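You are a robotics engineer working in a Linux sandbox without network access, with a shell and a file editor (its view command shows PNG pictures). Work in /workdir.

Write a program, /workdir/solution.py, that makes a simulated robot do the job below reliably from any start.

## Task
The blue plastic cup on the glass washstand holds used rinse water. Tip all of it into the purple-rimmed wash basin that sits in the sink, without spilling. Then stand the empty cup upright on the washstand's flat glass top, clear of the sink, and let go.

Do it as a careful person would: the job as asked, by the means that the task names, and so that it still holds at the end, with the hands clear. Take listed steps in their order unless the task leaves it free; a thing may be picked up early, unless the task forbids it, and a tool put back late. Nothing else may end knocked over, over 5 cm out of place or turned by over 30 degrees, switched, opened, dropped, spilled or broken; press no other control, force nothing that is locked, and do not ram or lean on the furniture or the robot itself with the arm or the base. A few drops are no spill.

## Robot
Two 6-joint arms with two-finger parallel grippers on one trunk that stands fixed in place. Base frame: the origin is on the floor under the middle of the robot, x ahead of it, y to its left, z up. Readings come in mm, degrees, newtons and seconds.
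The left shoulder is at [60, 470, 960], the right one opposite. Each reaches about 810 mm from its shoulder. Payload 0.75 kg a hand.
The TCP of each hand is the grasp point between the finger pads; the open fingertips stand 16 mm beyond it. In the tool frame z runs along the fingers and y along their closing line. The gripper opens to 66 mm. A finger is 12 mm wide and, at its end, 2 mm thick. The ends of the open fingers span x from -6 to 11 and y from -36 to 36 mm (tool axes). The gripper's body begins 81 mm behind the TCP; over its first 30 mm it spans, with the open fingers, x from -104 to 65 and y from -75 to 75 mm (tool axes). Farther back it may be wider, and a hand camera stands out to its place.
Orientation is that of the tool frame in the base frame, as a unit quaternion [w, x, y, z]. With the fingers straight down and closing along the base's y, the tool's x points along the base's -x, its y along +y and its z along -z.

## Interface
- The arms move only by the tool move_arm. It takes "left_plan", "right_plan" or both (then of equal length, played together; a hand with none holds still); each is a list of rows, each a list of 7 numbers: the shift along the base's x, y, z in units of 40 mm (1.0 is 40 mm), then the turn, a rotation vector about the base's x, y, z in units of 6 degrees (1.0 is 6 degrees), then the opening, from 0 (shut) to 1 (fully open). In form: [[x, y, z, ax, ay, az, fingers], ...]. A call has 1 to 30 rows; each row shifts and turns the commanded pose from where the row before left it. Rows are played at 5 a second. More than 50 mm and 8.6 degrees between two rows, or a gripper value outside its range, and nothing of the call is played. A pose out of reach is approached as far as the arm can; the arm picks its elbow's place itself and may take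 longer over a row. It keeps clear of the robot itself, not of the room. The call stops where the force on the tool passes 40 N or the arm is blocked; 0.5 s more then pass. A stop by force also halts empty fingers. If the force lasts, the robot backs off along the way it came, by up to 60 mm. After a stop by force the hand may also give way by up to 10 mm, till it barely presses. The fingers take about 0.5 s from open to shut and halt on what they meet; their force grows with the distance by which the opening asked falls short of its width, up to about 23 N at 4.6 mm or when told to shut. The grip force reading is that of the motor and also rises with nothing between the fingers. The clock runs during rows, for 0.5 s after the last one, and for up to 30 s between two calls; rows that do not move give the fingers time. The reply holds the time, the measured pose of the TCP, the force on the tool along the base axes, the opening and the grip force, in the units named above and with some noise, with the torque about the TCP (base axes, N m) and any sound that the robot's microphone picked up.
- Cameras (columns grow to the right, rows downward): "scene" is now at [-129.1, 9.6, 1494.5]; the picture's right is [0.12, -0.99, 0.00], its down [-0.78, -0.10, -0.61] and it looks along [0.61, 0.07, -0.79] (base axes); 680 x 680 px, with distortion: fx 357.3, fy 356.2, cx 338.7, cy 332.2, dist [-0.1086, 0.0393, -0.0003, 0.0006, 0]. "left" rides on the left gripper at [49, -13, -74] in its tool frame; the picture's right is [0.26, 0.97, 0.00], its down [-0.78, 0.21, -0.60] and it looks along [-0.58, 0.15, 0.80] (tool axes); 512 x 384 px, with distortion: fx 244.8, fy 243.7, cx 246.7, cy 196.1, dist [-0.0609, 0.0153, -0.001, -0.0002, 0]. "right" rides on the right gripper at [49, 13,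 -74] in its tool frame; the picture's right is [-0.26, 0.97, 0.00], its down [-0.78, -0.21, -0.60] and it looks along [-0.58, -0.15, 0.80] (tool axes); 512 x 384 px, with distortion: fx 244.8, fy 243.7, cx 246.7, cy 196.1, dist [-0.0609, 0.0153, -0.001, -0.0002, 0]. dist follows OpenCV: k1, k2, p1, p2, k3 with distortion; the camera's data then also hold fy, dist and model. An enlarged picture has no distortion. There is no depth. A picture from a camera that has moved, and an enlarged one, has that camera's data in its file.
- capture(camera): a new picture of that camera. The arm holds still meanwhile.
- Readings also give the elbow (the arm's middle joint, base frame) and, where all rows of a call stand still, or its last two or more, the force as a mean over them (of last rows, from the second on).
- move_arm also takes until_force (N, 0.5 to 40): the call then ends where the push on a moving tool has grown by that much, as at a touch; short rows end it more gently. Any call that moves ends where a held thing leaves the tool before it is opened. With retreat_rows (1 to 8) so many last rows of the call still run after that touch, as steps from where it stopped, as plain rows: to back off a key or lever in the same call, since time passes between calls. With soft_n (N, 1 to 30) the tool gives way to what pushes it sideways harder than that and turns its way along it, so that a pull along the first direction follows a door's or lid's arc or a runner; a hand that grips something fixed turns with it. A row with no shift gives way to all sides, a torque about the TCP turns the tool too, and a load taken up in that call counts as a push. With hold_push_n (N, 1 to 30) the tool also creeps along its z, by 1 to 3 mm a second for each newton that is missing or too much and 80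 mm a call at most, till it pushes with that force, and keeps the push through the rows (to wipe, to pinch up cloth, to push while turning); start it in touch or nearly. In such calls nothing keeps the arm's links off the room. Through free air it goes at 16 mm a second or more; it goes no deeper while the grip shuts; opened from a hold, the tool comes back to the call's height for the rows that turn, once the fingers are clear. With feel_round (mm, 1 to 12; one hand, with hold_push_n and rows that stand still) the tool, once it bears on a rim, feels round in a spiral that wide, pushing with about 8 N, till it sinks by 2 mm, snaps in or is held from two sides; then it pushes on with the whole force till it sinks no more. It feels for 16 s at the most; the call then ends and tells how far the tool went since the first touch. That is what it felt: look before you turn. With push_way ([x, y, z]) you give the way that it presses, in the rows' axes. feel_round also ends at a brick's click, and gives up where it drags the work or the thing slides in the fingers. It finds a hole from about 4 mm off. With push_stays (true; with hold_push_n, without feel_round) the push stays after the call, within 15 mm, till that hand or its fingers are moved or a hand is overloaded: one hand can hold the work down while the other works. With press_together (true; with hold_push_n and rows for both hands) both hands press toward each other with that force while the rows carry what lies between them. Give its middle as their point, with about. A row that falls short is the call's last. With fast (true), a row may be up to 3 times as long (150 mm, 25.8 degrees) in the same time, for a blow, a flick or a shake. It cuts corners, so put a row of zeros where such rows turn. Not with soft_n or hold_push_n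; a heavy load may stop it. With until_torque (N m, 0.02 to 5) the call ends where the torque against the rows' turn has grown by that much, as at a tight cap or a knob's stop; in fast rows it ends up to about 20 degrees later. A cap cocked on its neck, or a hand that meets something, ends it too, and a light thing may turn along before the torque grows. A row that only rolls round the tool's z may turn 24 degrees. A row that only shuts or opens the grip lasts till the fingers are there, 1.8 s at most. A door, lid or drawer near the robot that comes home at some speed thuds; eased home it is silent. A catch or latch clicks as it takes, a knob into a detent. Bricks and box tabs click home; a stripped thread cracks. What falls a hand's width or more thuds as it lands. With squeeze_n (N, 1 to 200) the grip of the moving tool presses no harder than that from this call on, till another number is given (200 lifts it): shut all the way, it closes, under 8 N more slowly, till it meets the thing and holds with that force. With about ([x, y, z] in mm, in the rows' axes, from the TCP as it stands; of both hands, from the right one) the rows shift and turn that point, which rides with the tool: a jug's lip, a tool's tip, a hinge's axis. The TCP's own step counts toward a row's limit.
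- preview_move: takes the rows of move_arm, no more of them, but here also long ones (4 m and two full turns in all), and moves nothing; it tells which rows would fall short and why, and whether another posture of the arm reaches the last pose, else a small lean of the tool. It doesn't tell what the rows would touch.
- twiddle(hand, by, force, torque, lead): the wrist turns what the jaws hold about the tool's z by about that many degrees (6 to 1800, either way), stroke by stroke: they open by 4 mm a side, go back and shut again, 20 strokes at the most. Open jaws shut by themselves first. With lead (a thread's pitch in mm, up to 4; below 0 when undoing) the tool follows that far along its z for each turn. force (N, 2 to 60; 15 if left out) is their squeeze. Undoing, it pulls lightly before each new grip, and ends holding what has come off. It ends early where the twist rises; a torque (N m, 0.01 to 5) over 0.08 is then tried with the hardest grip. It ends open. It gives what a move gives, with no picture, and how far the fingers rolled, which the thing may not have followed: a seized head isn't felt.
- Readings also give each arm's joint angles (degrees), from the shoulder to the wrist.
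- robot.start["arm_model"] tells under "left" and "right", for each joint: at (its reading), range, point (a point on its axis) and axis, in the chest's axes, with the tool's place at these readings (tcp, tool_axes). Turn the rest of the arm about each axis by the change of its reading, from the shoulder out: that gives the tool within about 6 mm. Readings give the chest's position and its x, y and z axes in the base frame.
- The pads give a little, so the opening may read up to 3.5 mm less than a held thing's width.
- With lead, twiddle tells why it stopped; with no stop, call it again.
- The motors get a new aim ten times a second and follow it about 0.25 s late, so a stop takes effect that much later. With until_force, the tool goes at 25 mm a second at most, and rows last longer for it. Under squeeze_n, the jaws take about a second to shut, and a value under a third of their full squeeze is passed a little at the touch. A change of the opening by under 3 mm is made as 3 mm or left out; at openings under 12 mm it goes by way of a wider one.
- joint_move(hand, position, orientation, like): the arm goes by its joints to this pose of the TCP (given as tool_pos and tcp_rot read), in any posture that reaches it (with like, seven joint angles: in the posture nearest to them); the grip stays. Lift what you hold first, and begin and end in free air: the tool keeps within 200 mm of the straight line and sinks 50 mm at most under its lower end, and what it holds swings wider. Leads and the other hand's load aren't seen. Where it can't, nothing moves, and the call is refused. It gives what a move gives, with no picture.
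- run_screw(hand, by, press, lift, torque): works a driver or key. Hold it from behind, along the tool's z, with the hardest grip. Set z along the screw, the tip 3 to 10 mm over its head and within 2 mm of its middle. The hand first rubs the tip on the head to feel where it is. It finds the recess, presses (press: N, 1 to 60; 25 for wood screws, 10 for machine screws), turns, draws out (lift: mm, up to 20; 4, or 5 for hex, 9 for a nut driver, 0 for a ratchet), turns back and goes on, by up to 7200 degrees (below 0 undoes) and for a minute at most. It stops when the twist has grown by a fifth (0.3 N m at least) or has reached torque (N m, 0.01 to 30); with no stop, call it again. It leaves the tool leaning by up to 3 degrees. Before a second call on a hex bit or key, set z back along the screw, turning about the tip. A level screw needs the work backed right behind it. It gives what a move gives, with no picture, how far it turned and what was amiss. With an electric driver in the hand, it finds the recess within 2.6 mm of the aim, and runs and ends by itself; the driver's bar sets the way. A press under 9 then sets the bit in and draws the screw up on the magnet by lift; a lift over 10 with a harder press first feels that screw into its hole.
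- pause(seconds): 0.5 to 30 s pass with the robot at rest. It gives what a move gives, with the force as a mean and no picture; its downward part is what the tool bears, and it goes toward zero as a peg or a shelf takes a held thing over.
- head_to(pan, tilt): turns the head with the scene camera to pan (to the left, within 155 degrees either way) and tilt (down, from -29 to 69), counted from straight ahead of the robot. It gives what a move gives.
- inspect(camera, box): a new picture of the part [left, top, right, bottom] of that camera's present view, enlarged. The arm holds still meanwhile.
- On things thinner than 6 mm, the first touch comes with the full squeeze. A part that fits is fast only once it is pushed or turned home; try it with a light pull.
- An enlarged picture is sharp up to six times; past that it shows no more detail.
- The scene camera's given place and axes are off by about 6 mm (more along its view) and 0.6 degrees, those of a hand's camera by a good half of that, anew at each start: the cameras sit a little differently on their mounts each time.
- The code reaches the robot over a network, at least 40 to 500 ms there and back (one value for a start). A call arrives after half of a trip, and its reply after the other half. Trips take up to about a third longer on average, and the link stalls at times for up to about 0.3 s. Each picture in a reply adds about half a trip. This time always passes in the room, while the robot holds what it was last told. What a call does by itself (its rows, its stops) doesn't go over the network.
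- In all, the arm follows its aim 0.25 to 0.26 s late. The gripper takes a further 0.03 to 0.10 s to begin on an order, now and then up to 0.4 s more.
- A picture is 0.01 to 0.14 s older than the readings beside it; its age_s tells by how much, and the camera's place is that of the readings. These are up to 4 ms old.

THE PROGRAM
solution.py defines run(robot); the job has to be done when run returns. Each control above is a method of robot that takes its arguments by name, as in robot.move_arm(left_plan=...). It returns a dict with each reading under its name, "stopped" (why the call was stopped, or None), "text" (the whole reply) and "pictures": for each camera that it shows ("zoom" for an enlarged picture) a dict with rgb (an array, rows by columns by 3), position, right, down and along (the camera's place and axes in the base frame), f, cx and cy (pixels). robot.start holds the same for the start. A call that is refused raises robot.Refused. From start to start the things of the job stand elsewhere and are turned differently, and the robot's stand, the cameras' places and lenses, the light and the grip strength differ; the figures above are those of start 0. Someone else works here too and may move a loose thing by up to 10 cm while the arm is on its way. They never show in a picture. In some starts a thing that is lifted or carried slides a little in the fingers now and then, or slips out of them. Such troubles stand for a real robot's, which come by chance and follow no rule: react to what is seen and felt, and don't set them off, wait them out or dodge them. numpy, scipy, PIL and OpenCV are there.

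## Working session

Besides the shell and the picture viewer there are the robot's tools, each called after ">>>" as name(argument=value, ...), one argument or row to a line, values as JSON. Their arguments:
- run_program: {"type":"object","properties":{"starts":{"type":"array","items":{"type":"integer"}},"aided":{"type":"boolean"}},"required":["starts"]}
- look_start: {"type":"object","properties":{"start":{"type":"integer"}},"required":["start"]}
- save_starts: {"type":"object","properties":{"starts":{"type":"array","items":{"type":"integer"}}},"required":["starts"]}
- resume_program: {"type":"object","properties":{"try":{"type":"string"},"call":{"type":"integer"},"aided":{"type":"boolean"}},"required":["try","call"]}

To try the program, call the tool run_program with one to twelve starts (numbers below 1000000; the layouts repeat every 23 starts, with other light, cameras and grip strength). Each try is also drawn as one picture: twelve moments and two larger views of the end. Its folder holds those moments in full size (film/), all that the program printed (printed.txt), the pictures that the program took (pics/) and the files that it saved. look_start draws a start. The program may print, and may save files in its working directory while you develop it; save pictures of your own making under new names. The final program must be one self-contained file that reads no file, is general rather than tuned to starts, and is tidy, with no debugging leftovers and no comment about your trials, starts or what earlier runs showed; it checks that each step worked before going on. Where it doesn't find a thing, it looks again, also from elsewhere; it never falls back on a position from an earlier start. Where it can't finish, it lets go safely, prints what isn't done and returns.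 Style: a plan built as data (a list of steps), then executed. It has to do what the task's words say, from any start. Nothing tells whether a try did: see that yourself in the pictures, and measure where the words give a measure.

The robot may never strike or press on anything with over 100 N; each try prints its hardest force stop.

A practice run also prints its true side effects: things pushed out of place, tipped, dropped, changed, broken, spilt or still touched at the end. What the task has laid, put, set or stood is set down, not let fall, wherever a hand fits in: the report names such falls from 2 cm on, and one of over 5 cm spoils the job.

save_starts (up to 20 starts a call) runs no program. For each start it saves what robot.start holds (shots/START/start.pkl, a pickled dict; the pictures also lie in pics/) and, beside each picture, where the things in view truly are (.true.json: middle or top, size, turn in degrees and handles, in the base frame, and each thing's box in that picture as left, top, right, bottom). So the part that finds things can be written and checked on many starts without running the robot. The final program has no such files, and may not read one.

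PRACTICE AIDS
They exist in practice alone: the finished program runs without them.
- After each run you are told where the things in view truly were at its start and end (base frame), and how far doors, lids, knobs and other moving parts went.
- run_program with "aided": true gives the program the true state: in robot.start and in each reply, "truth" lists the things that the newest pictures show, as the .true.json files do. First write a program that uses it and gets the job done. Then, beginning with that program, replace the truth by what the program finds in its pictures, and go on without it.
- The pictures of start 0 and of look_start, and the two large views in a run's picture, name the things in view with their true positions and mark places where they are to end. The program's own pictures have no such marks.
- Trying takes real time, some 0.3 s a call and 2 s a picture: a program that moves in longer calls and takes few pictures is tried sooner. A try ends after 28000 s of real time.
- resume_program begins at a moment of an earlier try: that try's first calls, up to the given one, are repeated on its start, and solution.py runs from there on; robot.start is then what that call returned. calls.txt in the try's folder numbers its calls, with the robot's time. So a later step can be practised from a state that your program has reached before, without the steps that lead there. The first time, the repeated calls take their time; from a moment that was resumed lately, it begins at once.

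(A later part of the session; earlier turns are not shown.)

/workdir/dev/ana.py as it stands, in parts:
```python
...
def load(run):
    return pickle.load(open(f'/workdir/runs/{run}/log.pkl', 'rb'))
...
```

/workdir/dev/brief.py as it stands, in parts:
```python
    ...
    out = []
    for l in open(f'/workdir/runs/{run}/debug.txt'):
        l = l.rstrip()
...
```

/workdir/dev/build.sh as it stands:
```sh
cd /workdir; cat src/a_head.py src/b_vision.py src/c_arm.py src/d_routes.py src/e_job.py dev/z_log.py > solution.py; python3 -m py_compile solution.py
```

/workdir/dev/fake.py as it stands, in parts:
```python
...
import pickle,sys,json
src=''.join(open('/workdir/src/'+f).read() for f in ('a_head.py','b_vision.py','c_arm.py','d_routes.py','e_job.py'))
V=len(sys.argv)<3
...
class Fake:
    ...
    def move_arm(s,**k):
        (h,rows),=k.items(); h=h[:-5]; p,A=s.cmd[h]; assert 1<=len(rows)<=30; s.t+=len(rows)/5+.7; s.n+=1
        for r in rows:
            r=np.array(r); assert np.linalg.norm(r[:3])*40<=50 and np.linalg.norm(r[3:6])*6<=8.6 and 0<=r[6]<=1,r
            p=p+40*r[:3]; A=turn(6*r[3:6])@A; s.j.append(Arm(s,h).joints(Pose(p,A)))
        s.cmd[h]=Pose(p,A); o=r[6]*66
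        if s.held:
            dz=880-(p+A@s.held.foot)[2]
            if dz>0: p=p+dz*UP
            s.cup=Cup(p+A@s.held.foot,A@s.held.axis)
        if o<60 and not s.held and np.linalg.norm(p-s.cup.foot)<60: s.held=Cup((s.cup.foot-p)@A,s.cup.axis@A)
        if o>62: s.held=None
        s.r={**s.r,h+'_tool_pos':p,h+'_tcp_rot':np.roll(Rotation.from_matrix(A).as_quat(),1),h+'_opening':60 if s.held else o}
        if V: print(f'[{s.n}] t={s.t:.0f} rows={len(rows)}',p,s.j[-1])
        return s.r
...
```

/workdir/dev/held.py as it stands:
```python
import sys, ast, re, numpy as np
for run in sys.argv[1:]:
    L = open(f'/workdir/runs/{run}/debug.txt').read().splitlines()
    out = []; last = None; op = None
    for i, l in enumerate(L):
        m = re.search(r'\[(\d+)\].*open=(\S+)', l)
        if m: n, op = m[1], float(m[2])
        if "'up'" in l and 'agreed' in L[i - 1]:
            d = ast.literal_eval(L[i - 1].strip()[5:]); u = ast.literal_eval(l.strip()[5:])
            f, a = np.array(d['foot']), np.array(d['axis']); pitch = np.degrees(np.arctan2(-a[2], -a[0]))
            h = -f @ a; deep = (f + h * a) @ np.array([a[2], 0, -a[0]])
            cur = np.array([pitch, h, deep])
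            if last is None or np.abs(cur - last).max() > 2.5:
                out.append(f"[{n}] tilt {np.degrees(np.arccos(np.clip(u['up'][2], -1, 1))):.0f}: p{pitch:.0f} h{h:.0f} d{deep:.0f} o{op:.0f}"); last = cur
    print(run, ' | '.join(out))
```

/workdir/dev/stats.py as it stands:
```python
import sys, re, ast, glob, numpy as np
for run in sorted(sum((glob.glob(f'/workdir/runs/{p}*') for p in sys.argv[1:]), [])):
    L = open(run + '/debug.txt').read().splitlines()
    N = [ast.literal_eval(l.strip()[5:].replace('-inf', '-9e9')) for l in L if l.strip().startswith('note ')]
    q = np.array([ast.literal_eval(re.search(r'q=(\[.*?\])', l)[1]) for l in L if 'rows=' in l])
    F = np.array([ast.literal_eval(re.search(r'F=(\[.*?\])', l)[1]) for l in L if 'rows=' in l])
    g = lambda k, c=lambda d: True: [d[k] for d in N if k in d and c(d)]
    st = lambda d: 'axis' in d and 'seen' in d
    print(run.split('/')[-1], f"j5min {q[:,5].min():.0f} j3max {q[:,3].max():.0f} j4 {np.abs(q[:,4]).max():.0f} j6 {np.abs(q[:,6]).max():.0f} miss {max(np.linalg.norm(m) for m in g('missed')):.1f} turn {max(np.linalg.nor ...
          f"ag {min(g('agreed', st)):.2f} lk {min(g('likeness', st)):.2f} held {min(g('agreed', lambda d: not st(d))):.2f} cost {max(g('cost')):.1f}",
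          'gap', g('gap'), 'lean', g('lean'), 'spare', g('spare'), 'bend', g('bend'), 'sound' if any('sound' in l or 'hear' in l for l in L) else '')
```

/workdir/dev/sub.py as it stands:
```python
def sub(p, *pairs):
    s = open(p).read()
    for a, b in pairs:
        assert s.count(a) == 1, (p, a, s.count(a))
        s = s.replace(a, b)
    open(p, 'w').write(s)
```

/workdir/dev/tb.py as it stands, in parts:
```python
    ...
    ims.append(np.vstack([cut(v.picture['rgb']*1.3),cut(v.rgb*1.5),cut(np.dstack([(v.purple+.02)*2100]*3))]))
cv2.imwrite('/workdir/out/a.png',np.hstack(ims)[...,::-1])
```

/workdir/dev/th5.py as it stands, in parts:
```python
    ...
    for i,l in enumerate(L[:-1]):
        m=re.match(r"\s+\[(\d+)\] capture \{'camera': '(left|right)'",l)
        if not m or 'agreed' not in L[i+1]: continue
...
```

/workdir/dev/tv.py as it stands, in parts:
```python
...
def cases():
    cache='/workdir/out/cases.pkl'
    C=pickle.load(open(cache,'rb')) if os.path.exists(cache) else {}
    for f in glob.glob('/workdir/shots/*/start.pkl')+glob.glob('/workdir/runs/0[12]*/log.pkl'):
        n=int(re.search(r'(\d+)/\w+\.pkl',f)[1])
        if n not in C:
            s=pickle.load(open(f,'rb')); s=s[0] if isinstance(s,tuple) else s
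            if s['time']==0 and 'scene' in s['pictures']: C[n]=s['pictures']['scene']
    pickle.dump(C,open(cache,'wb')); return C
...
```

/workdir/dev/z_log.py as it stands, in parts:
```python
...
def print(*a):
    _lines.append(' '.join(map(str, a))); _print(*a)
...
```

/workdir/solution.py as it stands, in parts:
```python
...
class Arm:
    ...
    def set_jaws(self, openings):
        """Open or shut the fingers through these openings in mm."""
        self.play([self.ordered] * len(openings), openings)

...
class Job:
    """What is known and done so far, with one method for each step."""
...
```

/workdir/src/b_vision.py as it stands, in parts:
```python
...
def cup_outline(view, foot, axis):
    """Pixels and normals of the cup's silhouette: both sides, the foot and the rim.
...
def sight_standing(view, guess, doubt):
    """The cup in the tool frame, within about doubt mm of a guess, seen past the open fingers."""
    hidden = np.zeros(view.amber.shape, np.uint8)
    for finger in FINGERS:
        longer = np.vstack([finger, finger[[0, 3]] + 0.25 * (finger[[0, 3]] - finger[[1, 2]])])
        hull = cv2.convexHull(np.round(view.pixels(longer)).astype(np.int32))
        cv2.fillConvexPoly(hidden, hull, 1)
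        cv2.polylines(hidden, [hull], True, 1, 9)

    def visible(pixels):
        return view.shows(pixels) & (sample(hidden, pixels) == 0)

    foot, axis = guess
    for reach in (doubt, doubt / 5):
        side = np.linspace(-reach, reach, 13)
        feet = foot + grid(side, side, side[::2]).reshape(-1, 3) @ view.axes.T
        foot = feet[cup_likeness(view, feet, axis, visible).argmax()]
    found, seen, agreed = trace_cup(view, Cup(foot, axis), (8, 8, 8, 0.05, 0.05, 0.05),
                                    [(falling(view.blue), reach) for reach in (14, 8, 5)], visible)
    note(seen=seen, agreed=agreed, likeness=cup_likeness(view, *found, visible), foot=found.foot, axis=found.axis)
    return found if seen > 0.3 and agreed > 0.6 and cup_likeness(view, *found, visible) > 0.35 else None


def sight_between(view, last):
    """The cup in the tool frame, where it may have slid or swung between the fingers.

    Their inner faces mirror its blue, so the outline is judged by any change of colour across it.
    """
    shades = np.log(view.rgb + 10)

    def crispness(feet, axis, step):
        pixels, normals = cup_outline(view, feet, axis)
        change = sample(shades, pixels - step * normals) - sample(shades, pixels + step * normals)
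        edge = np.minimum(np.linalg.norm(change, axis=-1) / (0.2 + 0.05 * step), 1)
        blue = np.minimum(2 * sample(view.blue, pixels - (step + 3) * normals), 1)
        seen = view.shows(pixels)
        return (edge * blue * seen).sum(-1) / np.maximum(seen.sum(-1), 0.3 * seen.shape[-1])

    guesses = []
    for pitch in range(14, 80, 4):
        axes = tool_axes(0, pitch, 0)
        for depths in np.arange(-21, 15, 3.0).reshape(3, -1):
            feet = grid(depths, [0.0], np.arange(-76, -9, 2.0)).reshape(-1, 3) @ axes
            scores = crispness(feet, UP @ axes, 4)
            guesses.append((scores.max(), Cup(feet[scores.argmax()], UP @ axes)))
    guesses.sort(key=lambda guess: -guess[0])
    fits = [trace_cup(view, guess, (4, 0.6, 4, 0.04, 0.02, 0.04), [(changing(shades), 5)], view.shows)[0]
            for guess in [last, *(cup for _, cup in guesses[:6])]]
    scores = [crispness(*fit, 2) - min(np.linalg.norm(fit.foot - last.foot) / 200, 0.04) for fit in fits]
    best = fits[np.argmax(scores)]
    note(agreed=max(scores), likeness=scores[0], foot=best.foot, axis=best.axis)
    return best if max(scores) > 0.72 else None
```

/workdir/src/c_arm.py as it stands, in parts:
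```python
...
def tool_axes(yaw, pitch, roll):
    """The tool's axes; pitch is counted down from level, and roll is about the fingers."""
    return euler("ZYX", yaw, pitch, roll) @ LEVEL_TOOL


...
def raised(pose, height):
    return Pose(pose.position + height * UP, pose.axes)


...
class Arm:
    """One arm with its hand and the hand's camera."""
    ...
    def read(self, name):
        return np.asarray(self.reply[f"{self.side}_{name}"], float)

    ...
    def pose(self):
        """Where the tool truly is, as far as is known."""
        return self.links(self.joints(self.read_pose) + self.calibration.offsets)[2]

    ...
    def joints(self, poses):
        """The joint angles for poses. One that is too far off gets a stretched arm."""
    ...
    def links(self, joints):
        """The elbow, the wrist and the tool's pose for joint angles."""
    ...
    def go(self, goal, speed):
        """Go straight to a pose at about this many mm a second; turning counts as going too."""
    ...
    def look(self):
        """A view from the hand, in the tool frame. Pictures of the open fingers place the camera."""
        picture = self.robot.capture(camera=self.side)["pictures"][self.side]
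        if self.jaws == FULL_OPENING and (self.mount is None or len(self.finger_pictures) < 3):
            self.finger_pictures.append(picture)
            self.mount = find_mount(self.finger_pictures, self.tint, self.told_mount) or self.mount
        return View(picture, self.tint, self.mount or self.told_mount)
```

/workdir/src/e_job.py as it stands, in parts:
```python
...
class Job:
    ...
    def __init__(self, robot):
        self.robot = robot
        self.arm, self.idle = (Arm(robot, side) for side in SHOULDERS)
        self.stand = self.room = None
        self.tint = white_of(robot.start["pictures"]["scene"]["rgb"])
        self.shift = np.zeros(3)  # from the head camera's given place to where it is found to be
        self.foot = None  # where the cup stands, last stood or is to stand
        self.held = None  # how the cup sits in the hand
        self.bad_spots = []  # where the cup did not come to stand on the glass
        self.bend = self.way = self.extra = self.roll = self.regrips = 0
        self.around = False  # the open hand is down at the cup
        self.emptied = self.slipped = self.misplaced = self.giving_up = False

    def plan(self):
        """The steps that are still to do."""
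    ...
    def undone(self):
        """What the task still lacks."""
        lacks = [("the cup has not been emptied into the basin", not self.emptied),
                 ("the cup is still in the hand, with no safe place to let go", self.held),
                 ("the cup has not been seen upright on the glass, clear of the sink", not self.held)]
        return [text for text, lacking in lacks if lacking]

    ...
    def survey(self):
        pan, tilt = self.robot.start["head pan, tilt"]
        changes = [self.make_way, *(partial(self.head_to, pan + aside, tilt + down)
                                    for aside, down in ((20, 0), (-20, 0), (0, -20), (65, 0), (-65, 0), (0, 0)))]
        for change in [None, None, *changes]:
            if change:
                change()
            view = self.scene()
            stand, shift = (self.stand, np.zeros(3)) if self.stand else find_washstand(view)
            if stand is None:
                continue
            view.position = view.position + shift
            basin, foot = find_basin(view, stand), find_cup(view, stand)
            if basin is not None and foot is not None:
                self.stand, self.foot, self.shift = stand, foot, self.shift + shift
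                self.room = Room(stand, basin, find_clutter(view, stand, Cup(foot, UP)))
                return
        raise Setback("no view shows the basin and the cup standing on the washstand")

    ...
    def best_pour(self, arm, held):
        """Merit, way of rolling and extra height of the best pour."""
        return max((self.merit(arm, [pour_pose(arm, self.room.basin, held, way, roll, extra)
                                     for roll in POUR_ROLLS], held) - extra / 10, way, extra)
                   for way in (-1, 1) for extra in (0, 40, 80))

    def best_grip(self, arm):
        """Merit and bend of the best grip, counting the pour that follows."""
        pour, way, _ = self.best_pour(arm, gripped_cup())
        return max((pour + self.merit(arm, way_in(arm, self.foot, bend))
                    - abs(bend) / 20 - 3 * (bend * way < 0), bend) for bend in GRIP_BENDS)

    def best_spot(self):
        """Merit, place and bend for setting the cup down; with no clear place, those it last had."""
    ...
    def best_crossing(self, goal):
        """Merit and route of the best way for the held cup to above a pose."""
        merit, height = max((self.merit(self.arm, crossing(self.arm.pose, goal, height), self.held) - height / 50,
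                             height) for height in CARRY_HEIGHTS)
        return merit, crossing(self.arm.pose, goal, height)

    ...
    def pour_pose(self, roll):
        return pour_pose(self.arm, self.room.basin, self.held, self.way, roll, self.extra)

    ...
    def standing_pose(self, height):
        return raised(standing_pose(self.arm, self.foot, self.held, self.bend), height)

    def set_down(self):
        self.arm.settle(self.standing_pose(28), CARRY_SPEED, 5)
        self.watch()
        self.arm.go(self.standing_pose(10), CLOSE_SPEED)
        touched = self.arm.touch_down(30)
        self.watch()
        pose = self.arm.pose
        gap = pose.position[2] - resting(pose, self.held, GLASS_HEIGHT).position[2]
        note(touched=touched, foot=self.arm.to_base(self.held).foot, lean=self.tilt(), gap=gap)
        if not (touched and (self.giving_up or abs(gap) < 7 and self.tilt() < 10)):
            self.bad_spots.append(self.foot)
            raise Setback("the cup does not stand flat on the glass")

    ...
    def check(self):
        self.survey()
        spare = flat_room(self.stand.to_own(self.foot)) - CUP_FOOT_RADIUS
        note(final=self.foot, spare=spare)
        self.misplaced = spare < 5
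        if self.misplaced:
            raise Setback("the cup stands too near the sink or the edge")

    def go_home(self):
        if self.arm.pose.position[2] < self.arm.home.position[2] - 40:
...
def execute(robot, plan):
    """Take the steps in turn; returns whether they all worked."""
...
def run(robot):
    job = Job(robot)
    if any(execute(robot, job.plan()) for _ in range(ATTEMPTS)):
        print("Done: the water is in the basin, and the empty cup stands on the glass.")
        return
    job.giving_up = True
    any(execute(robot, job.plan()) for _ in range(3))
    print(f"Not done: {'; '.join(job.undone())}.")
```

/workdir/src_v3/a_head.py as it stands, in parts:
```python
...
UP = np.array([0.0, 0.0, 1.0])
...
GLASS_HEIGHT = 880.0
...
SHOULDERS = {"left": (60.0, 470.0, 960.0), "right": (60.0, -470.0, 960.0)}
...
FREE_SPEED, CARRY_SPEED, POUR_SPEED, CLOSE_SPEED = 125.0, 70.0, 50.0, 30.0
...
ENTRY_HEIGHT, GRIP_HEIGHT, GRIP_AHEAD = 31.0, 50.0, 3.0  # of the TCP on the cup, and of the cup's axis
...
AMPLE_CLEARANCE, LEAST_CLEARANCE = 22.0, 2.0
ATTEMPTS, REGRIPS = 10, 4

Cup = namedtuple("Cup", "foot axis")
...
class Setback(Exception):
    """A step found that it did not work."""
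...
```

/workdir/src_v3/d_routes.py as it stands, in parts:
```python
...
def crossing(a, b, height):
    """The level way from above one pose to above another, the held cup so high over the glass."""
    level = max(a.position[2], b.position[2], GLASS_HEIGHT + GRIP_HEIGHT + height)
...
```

```bash
cd /workdir && python3 dev/stats.py 031 && python3 dev/held.py $(cd runs; ls -d 031_*) && cat > dev/z_faults.py <<'EOF'


_mode = []
_init, _survey, _drain, _reach = Job.__init__, Job.survey, Job.drain, Job.reach
def _i(self, robot): _init(self, robot); self.n = 0
def _s(self):
    _survey(self)
    self.n += 1
    if self.n == 1:
        self.foot = self.foot + np.array([-25.0, -75.0, 0.0]) * (1 if self.foot[1] > 100 else -0.6)
def _d(self):
    if self.foot[1] > 100 and self.room.basin[0] > 505: self.arm.set_jaws([66, 66, 66, 66, 66, 0, 0, 0, 0, 0])
    _drain(self)
Job.__init__, Job.survey, Job.drain = _i, _s, _d
EOF
sh dev/build.sh && cat dev/z_faults.py >> solution.py
```

```text
031_start301 j5min 14 j3max 153 j4 128 j6 136 miss 8.5 turn 1.1 F 19 ag 0.82 lk 0.84 held 0.94 cost 1.0 gap [0.62] lean [0.25] spare [37.82] bend [-22.0, -22.0] 
031_start302 j5min 18 j3max 158 j4 133 j6 137 miss 3.7 turn 0.8 F 20 ag 0.80 lk 0.79 held 0.90 cost 0.6 gap [-0.27] lean [0.07] spare [37.28] bend [-22.0, -22.0] 
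031_start304 j5min 16 j3max 153 j4 124 j6 138 miss 5.0 turn 0.9 F 20 ag 0.73 lk 0.82 held 0.91 cost 1.6 gap [0.44] lean [0.3] spare [31.32] bend [-22.0, -22.0] 
031_start350 j5min 16 j3max 153 j4 126 j6 136 miss 5.0 turn 1.0 F 19 ag 0.65 lk 0.83 held 0.93 cost 1.9 gap [2.3] lean [0.26] spare [30.6] bend [-22.0, -22.0] 
031_start352 j5min 19 j3max 138 j4 144 j6 81 miss 4.1 turn 0.9 F 19 ag 0.91 lk 0.67 held 0.77 cost 1.4 gap [0.17] lean [0.45] spare [32.15] bend [-22.0, -22.0] 
031_start362 j5min 16 j3max 155 j4 124 j6 135 miss 4.9 turn 0.9 F 21 ag 0.65 lk 0.80 held 0.90 cost 1.3 gap [0.54] lean [0.38] spare [31.74] bend [-22.0, -22.0] 
031_start368 j5min 17 j3max 161 j4 137 j6 134 miss 3.6 turn 1.0 F 18 ag 0.79 lk 0.81 held 0.89 cost 1.0 gap [0.28] lean [0.21] spare [38.73] bend [-22.0, -22.0] 
031_start384 j5min 17 j3max 159 j4 134 j6 135 miss 3.8 turn 0.9 F 18 ag 0.81 lk 0.83 held 0.94 cost 0.8 gap [0.23] lean [0.43] spare [30.73] bend [-22.0, -22.0] 
031_start301 [25] tilt 0: p38 h50 d4 o63
031_start302 [19] tilt 0: p38 h51 d4 o64
031_start304 [28] tilt 0: p37 h51 d4 o64
031_start350 [25] tilt 0: p38 h50 d4 o64
031_start352 [19] tilt 0: p38 h52 d2 o64
031_start362 [25] tilt 0: p37 h50 d2 o64
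031_start368 [21] tilt 0: p37 h49 d4 o64
031_start384 [19] tilt 0: p38 h50 d3 o64
```

>>> run_program(
  starts=[302,352,301],
)

```text
start 302: the program ran to its end; ended at 138 s after 70 calls; force stops 0; side effects: none; picture: runs/032_start302/film.png
truly, at the start (base frame, mm): plastic cup middle [378.0, 371.0, 930.0], turned -49.0 degrees; purple-rimmed wash basin middle [486.0, 107.0, 846.0], turned -42.0 degrees; amber glass washstand middle [512.0, 113.0, 490.0], turned -45.0 degrees; wiping rag middle [507.0, 383.0, 896.0], its own corners [[447.0, 468.0, 881.0], [431.0, 391.0, 890.0], [551.0, 327.0, 887.0], [537.0, 367.0, 883.0]], 38% lying open; animal print curtain middle [590.0, 324.0, 1465.0], its own corners [[341.0, 540.0, 1137.0], [836.0, 89.0, 1131.0], [849.0, 62.0, 1800.0], [356.0, 554.0, 1800.0]], 5% lying open
truly, at the end (base frame, mm): plastic cup middle [375.0, 367.0, 930.0], turned -49.0 degrees; purple-rimmed wash basin middle [486.0, 107.0, 846.0], turned -42.0 degrees; amber glass washstand middle [512.0, 113.0, 490.0], turned -45.0 degrees; wiping rag middle [507.0, 383.0, 896.0], its own corners [[447.0, 468.0, 881.0], [431.0, 391.0, 890.0], [551.0, 327.0, 887.0], [537.0, 367.0, 883.0]], 38% lying open; animal print curtain middle [590.0, 324.0, 1465.0], its own corners [[341.0, 540.0, 1137.0], [836.0, 89.0, 1131.0], [849.0, 62.0, 1800.0], [356.0, 554.0, 1800.0]], 5% lying open
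truly, parts that move: mixer lever turns from 0 (shut) to 28 (open) degrees: -0 at the start, -0 to -0 on the way, -0 at the end; mixer collar turns from -60 (shut) to 60 (open) degrees: 50.2 at the start, 50.2 to 50.2 on the way, 50.2 at the end; low wall tap lever turns from 0 (shut) to 80 (open) degrees: 0 at the start, 0 to 0 on the way, 0 at the end
Could not bring a hand over the cup: the cup has been moved.
Done: the water is in the basin, and the empty cup stands on the glass.

start 352: the program ran to its end; ended at 121 s after 68 calls; force stops 0; side effects: none; picture: runs/032_start352/film.png
truly, at the start (base frame, mm): plastic cup middle [481.0, -4.0, 930.0], turned 99.0 degrees; purple-rimmed wash basin middle [420.0, -268.0, 846.0], turned -87.0 degrees; amber glass washstand middle [442.0, -283.0, 490.0], turned -90.0 degrees; mixer lever middle [626.0, -380.0, 998.0], turned to -0.0 degrees (shut 0.0, open 28.0); mixer collar middle [636.0, -375.0, 979.0], turned to 50.2 degrees (shut -60.0, open 60.0)
truly, at the end (base frame, mm): plastic cup middle [497.0, -10.0, 930.0], turned 97.0 degrees; purple-rimmed wash basin middle [420.0, -268.0, 846.0], turned -87.0 degrees; amber glass washstand middle [442.0, -283.0, 490.0], turned -90.0 degrees; mixer lever middle [626.0, -380.0, 998.0], turned to -0.0 degrees (shut 0.0, open 28.0); mixer collar middle [636.0, -375.0, 979.0], turned to 50.2 degrees (shut -60.0, open 60.0); wiping rag middle [629.0, -88.0, 896.0], its own corners [[647.0, 15.0, 881.0], [581.0, -28.0, 890.0], [620.0, -159.0, 887.0], [640.0, -120.0, 883.0]], 38% lying open
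truly, parts that move: mixer lever turns from 0 (shut) to 28 (open) degrees: -0 at the start, -0 to -0 on the way, -0 at the end; mixer collar turns from -60 (shut) to 60 (open) degrees: 50.2 at the start, 50.2 to 50.2 on the way, 50.2 at the end; low wall tap lever turns from 0 (shut) to 80 (open) degrees: 0 at the start, 0 to 0 on the way, 0 at the end
Could not bring a hand over the cup: neither hand has a clear way to the cup and on to the basin.
Done: the water is in the basin, and the empty cup stands on the glass.

start 301: the program ran to its end; ended at 281 s after 187 calls; force stops 0; side effects: beaker tipped; beaker was dropped, not set down; picture: runs/032_start301/film.png
truly, at the start (base frame, mm): plastic cup middle [402.0, 318.0, 930.0], turned -36.0 degrees; purple-rimmed wash basin middle [522.0, 72.0, 846.0], turned -42.0 degrees; amber glass washstand middle [548.0, 77.0, 490.0], turned -45.0 degrees; wiping rag middle [542.0, 347.0, 896.0], its own corners [[482.0, 432.0, 881.0], [467.0, 356.0, 890.0], [586.0, 291.0, 887.0], [573.0, 332.0, 883.0]], 38% lying open; animal print curtain middle [625.0, 289.0, 1465.0], its own corners [[377.0, 504.0, 1137.0], [871.0, 53.0, 1131.0], [885.0, 26.0, 1800.0], [392.0, 519.0, 1800.0]], 5% lying open
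truly, at the end (base frame, mm): plastic cup middle [565.0, 139.0, 858.0], turned -95.0 degrees; purple-rimmed wash basin middle [522.0, 72.0, 846.0], turned -42.0 degrees; amber glass washstand middle [548.0, 77.0, 490.0], turned -45.0 degrees; wiping rag middle [542.0, 347.0, 896.0], its own corners [[482.0, 432.0, 881.0], [467.0, 356.0, 890.0], [586.0, 291.0, 887.0], [573.0, 332.0, 883.0]], 38% lying open
truly, parts that move: mixer collar turns from -60 (shut) to 60 (open) degrees: 50.2 at the start, 50.2 to 50.2 on the way, 50.2 at the end; mixer lever turns from 0 (shut) to 28 (open) degrees: -0 at the start, -0 to -0 on the way, -0 at the end; low wall tap lever turns from 0 (shut) to 80 (open) degrees: 0 at the start, 0 to 0 on the way, 0 at the end
Could not bring a hand over the cup: the cup has been moved.
Could not let the cup drain: the cup is not in the hand.
Could not find the cup and the basin: no view shows the basin and the cup standing on the washstand.
Could not find the cup and the basin: no view shows the basin and the cup standing on the washstand.
Could not find the cup and the basin: no view shows the basin and the cup standing on the washstand.
Could not find the cup and the basin: no view shows the basin and the cup standing on the washstand.
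Could not find the cup and the basin: no view shows the basin and the cup standing on the washstand.
Could not find the cup and the basin: no view shows the basin and the cup standing on the washstand.
Could not find the cup and the basin: no view shows the basin and the cup standing on the washstand.
Could not find the cup and the basin: no view shows the basin and the cup standing on the washstand.
Not done: the cup has not been emptied into the basin; the cup has not been seen upright on the glass, clear of the sink.
```

```bash
cd /workdir && python3 dev/brief.py 031_start352 | grep -E "right ag" | sed -n 9,30p; cat > dev/hv.py <<'EOF'
"""Draw the noted outline on hand pictures of a run: hv.py RUN CALL..."""
import pickle,sys,ast,re
src=''.join(open('/workdir/src/'+f).read() for f in ('a_head.py','b_vision.py','c_arm.py'))
def note(**k): pass
exec(src)
run='/workdir/runs/'+sys.argv[1]; want=list(map(int,sys.argv[2:]))
start,log=pickle.load(open(run+'/log.pkl','rb')); L=open(run+'/debug.txt').read().splitlines()
class R: pass
r=R(); r.start=start; arms={s:Arm(r,s) for s in SHOULDERS}; ims=[]
for i,l in enumerate(L[:-1]):
    m=re.match(r"\s+\[(\d+)\] capture \{'camera': '(left|right)'",l)
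    if not m or 'agreed' not in L[i+1]: continue
    d=ast.literal_eval(L[i+1].strip()[5:]); arm=arms[m[2]]; r.capture=lambda camera: log[int(m[1])-1][2]
    arm.jaws=66 if 'seen' in d else 0; v=arm.look()
    if int(m[1]) in want:
        im=np.clip(v.rgb*1.8,0,255).astype(np.uint8)
        for q in cup_outline(v,np.array(d['foot']),np.array(d['axis']))[0]: cv2.circle(im,(int(round(q[0])),int(round(q[1]))),1,(255,0,0),-1)
        cv2.putText(im,f"{m[1]} {d['agreed']}",(5,20),0,.6,(255,255,0),1); ims.append(im)
while len(ims)%3: ims.append(ims[0]*0)
cv2.imwrite('/workdir/out/a.png',np.vstack([np.hstack(ims[i:i+3]) for i in range(0,len(ims),3)])[...,::-1])
EOF
python3 dev/hv.py 031_start352 18 20 22 25 27 29 31 43 49
```

```text
[20] right ag0.85 lk0.85 tool[39 -0.0 34] cup[482 -10.0 930] tilt 0
[22] right ag0.89 lk0.89 tool[39 -0.1 34] cup[481 -9.2 995] tilt 0
[25] right ag0.86 lk0.86 tool[39 0.0 34] cup[420 -273 1001] tilt 0
[27] right ag0.77 lk0.77 tool[39 0.2 34] cup[403 -239 988] tilt 24
[29] right ag0.88 lk0.88 tool[39 0.1 34] cup[394 -214 987] tilt 47
[31] right ag0.90 lk0.89 tool[39 -0.1 34] cup[392 -196 976] tilt 68
[33] right ag0.94 lk0.94 tool[39 -0.2 33] cup[402 -183 985] tilt 95
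[35] right ag0.99 lk0.99 tool[39 -0.2 34] cup[426 -195 1012] tilt 117
[37] right ag0.83 lk0.83 tool[39 -0.1 34] cup[454 -218 1030] tilt 135
[39] right ag0.82 lk0.82 tool[39 -0.1 34] cup[454 -218 1030] tilt 135
[43] right ag0.88 lk0.88 tool[39 -0.1 34] cup[421 -272 985] tilt 0
[47] right ag0.89 lk0.89 tool[39 -0.2 33] cup[497 -17.9 997] tilt 0
[49] right ag0.86 lk0.85 tool[40 -0.1 33] cup[495 -17.1 957] tilt 0
[58] right ag0.85 lk0.85 tool[40 0.0 33] cup[499 -17.9 930] tilt 0
[61] right ag0.94 lk0.69 tool[28.8 1.1 26.4] cost 0.1 [-0.6 -0.1 -0.1 -0.1 0.8 -0.0 499 -17.9]
[63] right ag0.92 lk0.71 tool[28.1 -0.7 26.8] cost 0.0 [-0.6 -0.1 -0.1 -0.1 0.8 -0.0 499 -18.0]
[65] right ag0.92 lk0.70 tool[24.0 -0.5 21.9] cost 0.1 [-0.6 -0.1 -0.1 -0.0 0.8 -0.0 499 -18.1]
```

View /workdir/out/a.png

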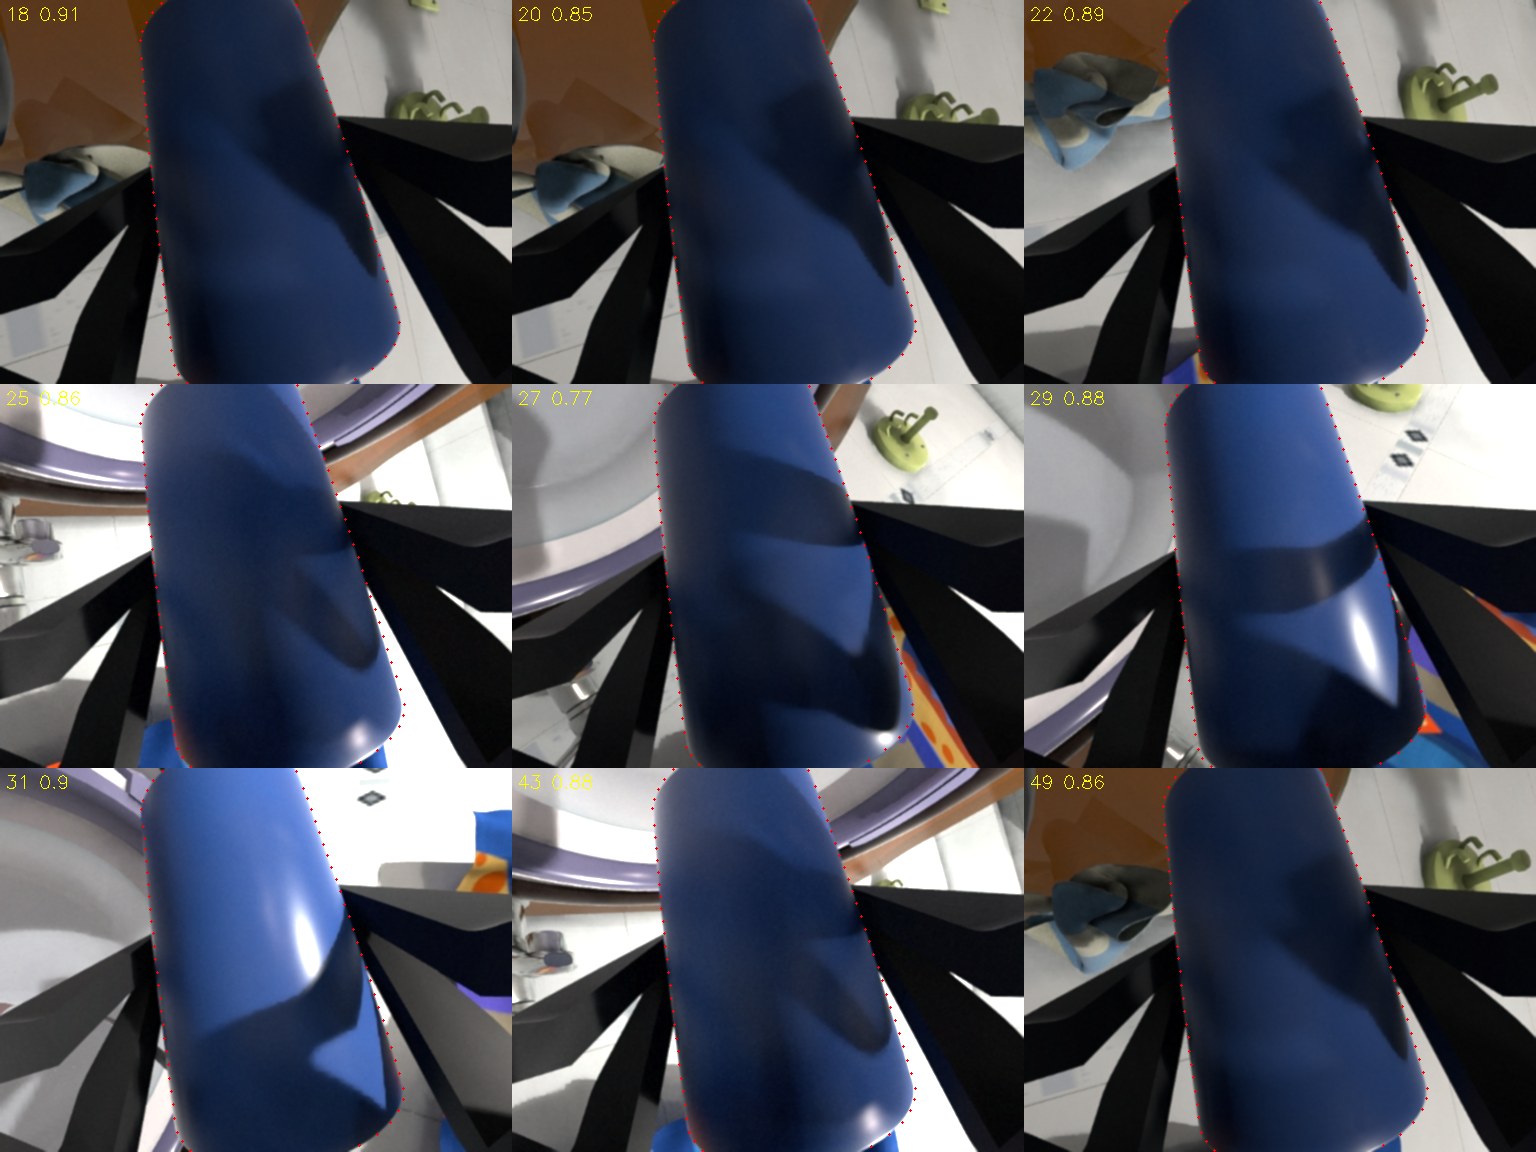

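```bash
cd /workdir && python3 - <<'EOF'
import sys; sys.path.insert(0,'dev')
from sub import sub
sub('src/b_vision.py',('max(scores) > 0.72','max(scores) > 0.62'),('seen > 0.3 and agreed > 0.6 and','seen > 0.3 and agreed > 0.55 and'))
sub('src/a_head.py',('ATTEMPTS, REGRIPS = 10, 4','ATTEMPTS, LAST_ATTEMPTS, REGRIPS, SEARCHES = 10, 3, 4, 2'))
sub('src/e_job.py',
('''        self.bend = self.way = self.extra = self.roll = self.regrips = 0
''','''        self.bend = self.way = self.extra = self.roll = self.regrips = self.vain_searches = 0
'''),
('''        self.emptied = self.slipped = self.misplaced = self.giving_up = False
''','''        self.emptied = self.slipped = self.misplaced = self.seen_standing = self.giving_up = False
'''),
('''                 ("the cup has not been seen upright on the glass, clear of the sink", not self.held)]''',
 '''                 ("the cup has not been seen upright on the glass, clear of the sink", not self.seen_standing)]'''),
('''        raise Setback("no view shows''','''        self.vain_searches += 1
        raise Setback("no view shows'''),
('''            raise Setback("the cup stands too near the sink or the edge")
''','''            raise Setback("the cup stands too near the sink or the edge")
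        self.seen_standing = True
'''),
('''    if any(execute(robot, job.plan()) for _ in range(ATTEMPTS)):
        print("Done: the water is in the basin, and the empty cup stands on the glass.")
        return
    job.giving_up = True
    any(execute(robot, job.plan()) for _ in range(3))
    print(f"Not done: {'; '.join(job.undone())}.")
''','''    for attempt in range(ATTEMPTS + LAST_ATTEMPTS):
        job.giving_up = attempt >= ATTEMPTS or job.vain_searches >= SEARCHES
        if execute(robot, job.plan()):
            break
    if job.undone():
        print(f"Not done: {'; '.join(job.undone())}.")
    else:
        print("Done: the water is in the basin, and the empty cup stands on the glass.")
'''),
('''        pose = self.arm.pose
        self.arm.go(raised(pose, min(GLASS_HEIGHT + (ENTRY_HEIGHT + GRIP_HEIGHT) / 2 - pose.position[2], 0)), CLOSE_SPEED)
''','''        too_high = self.arm.pose.position[2] - GLASS_HEIGHT - (ENTRY_HEIGHT + GRIP_HEIGHT) / 2
        self.arm.go(raised(self.arm.pose, -max(too_high, 0)), CLOSE_SPEED)
'''))
EOF
cat > dev/mc.py <<'EOF'
"""Do routes exist, whatever the joint offsets and the slide of the cup?"""
import pickle,sys,time
src=''.join(open('/workdir/src/'+f).read() for f in ('a_head.py','b_vision.py','c_arm.py','d_routes.py','e_job.py'))
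def note(**k): pass
exec(src)
np.set_printoptions(precision=1,suppress=True,linewidth=220)
rng=np.random.default_rng(1)
class R:
    def capture(s,camera): return s.start
def put(arm,pose):
    p=arm.links(arm.joints(pose)-arm.calibration.offsets)[2]
    arm.reply={**arm.reply,arm.side+'_tool_pos':p.position,arm.side+'_tcp_rot':np.roll(Rotation.from_matrix(p.axes).as_quat(),1)}
for n in map(int,sys.argv[1:]):
    r=R(); r.start=pickle.load(open(f'/workdir/shots/{n}/start.pkl','rb')); j=Job(r); j.survey(); foot=j.foot
    a,b=j.best_grip(j.arm),j.best_grip(j.idle)
    if b[0]>a[0]+5: j.arm,j.idle,a=j.idle,j.arm,b
    out=[]
    for k in range(14):
        j.bend=a[1]; j.foot=foot; off=rng.normal(0,1,6)*[1.2,.8,.8,3,2.5,3]; j.arm.calibration.belief[:6]=off
        h,p=rng.uniform(37,63),38+rng.uniform(-4,12); ax=tool_axes(0,p,0); j.held=Cup((3,0,-h)@ax,UP@ax)
        put(j.arm,crossing(*[j.standing_pose(0)]*2,70)[0])
        m,j.way,j.extra=j.best_pour(j.arm,j.held); c,route=j.best_crossing(j.pour_pose(0))
        h,p=rng.uniform(22,60),38+rng.uniform(-4,12); ax=tool_axes(0,p,0); j.held=Cup((3,0,-h)@ax,UP@ax)
        put(j.arm,j.pour_pose(0)); s,j.foot,j.bend=j.best_spot(); c2,r2=j.best_crossing(j.standing_pose(0))
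        out.append((m,j.way,j.extra,c,route[0].position[2],s,j.bend,c2,r2[0].position[2]))
        if min(m,c,s,c2)==-np.inf: print('   fail',n,off,out[-1])
    out=np.array(out); print(n,j.arm.side,np.round(a,1),'min',out.min(0),'max',out.max(0),flush=True)
EOF
(python3 dev/mc.py $(seq 0 11) > out/a.txt & python3 dev/mc.py $(seq 12 22) > out/b.txt; wait); cat out/a.txt out/b.txt
```

```text
0 left [ 42.9 -22. ] min [  22.    -1.     0.    20.6 1000.    51.1  -22.    20.4 1000. ] max [  22.    -1.     0.    20.6 1000.    51.3  -22.    20.6 1000. ]
1 left [ 42.9 -22. ] min [  22.    -1.     0.    20.6 1000.    48.6  -35.    20.6 1000. ] max [  22.    -1.     0.    20.6 1000.    49.4  -22.    20.6 1000. ]
2 left [ 42.9 -22. ] min [  22.    -1.     0.    20.6 1000.    51.9  -22.    20.6 1000. ] max [  22.    -1.     0.    20.6 1000.    51.9  -22.    20.6 1000. ]
3 left [ 42.9 -22. ] min [  22.    -1.     0.    20.6 1000.    51.6  -22.    20.6 1000. ] max [  22.    -1.     0.    20.6 1000.    51.9  -22.    20.6 1000. ]
4 left [ 42.9 -22. ] min [  22.    -1.     0.    20.6 1000.    50.9  -22.    20.6 1000. ] max [  22.    -1.     0.    20.6 1000.    50.9  -22.    20.6 1000. ]
5 left [ 42.9 -22. ] min [  22.    -1.     0.    20.6 1000.    49.3  -22.    20.6 1000. ] max [  22.    -1.     0.    20.6 1000.    49.3  -22.    20.6 1000. ]
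6 left [ 42.9 -22. ] min [  22.    -1.     0.    20.6 1000.    51.8  -22.    20.6 1000. ] max [  22.    -1.     0.    20.6 1000.    51.8  -22.    20.6 1000. ]
7 right [ 39.9 -22. ] min [  22.     1.     0.    19.6 1000.    50.3  -35.    20.6 1000. ] max [  22.     1.     0.    20.6 1050.    50.3  -35.    20.6 1000. ]
8 left [ 42.9 -22. ] min [  22.    -1.     0.    20.6 1000.    51.5  -22.    20.6 1000. ] max [  22.    -1.     0.    20.6 1000.    51.5  -22.    20.6 1000. ]
9 left [ 42.9 -22. ] min [  22.    -1.     0.    20.6 1000.    50.6  -22.    20.6 1000. ] max [  22.    -1.     0.    20.6 1000.    50.6  -22.    20.6 1000. ]
10 left [ 40.5 -22. ] min [  22.    -1.     0.    16.4 1000.    50.7  -22.    20.6 1000. ] max [  22.    -1.     0.    20.6 1000.    50.7  -22.    20.6 1000. ]
11 left [ 42.9 -22. ] min [  22.    -1.     0.    20.6 1000.    51.4  -22.    20.6 1000. ] max [  22.    -1.     0.    20.6 1000.    51.4  -22.    20.6 1000. ]
12 left [ 42.9 -22. ] min [  22.    -1.     0.    20.6 1000.    49.9  -22.    20.6 1000. ] max [  22.    -1.     0.    20.6 1000.    49.9  -22.    20.6 1000. ]
13 left [ 42.9 -22. ] min [  22.    -1.     0.    18.8 1000.    48.   -22.    20.6 1000. ] max [  22.    -1.     0.    20.6 1000.    51.8   35.    20.6 1000. ]
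14 left [ 42.9 -22. ] min [  22.    -1.     0.    20.6 1000.    50.1  -22.    20.6 1000. ] max [  22.    -1.     0.    20.6 1000.    50.1  -22.    20.6 1000. ]
15 left [ 42.9 -22. ] min [  22.    -1.     0.    20.6 1000.    50.6  -22.    20.6 1000. ] max [  22.    -1.     0.    20.6 1000.    50.6  -22.    20.6 1000. ]
16 left [ 42.9 -22. ] min [  22.    -1.     0.    20.6 1000.    50.7  -22.    20.6 1000. ] max [  22.    -1.     0.    20.6 1000.    50.7  -22.    20.6 1000. ]
17 left [ 42.9 -22. ] min [  22.    -1.     0.    20.6 1000.    49.   -22.    20.6 1000. ] max [  22.    -1.     0.    20.6 1000.    49.   -22.    20.6 1000. ]
18 left [ 42.9 -22. ] min [  22.    -1.     0.    20.6 1000.    51.5  -22.    20.6 1000. ] max [  22.    -1.     0.    20.6 1000.    51.5  -22.    20.6 1000. ]
19 left [ 42.9 -22. ] min [  22.    -1.     0.    20.6 1000.    50.8  -22.    20.6 1000. ] max [  22.    -1.     0.    20.6 1000.    50.8  -22.    20.6 1000. ]
20 left [ 42.9 -22. ] min [  22.    -1.     0.    20.6 1000.    51.2  -22.    20.6 1000. ] max [  22.    -1.     0.    20.6 1000.    51.2  -22.    20.6 1000. ]
21 left [ 42.9 -22. ] min [  22.    -1.     0.    20.6 1000.    51.1  -22.    20.6 1000. ] max [  22.    -1.     0.    20.6 1000.    51.1  -22.    20.6 1000. ]
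22 left [39.9 22. ] min [  22.    -1.     0.    19.6 1000.    51.9   22.    19.6 1000. ] max [  22.    -1.     0.    20.6 1050.    51.9   22.    20.6 1050. ]
```

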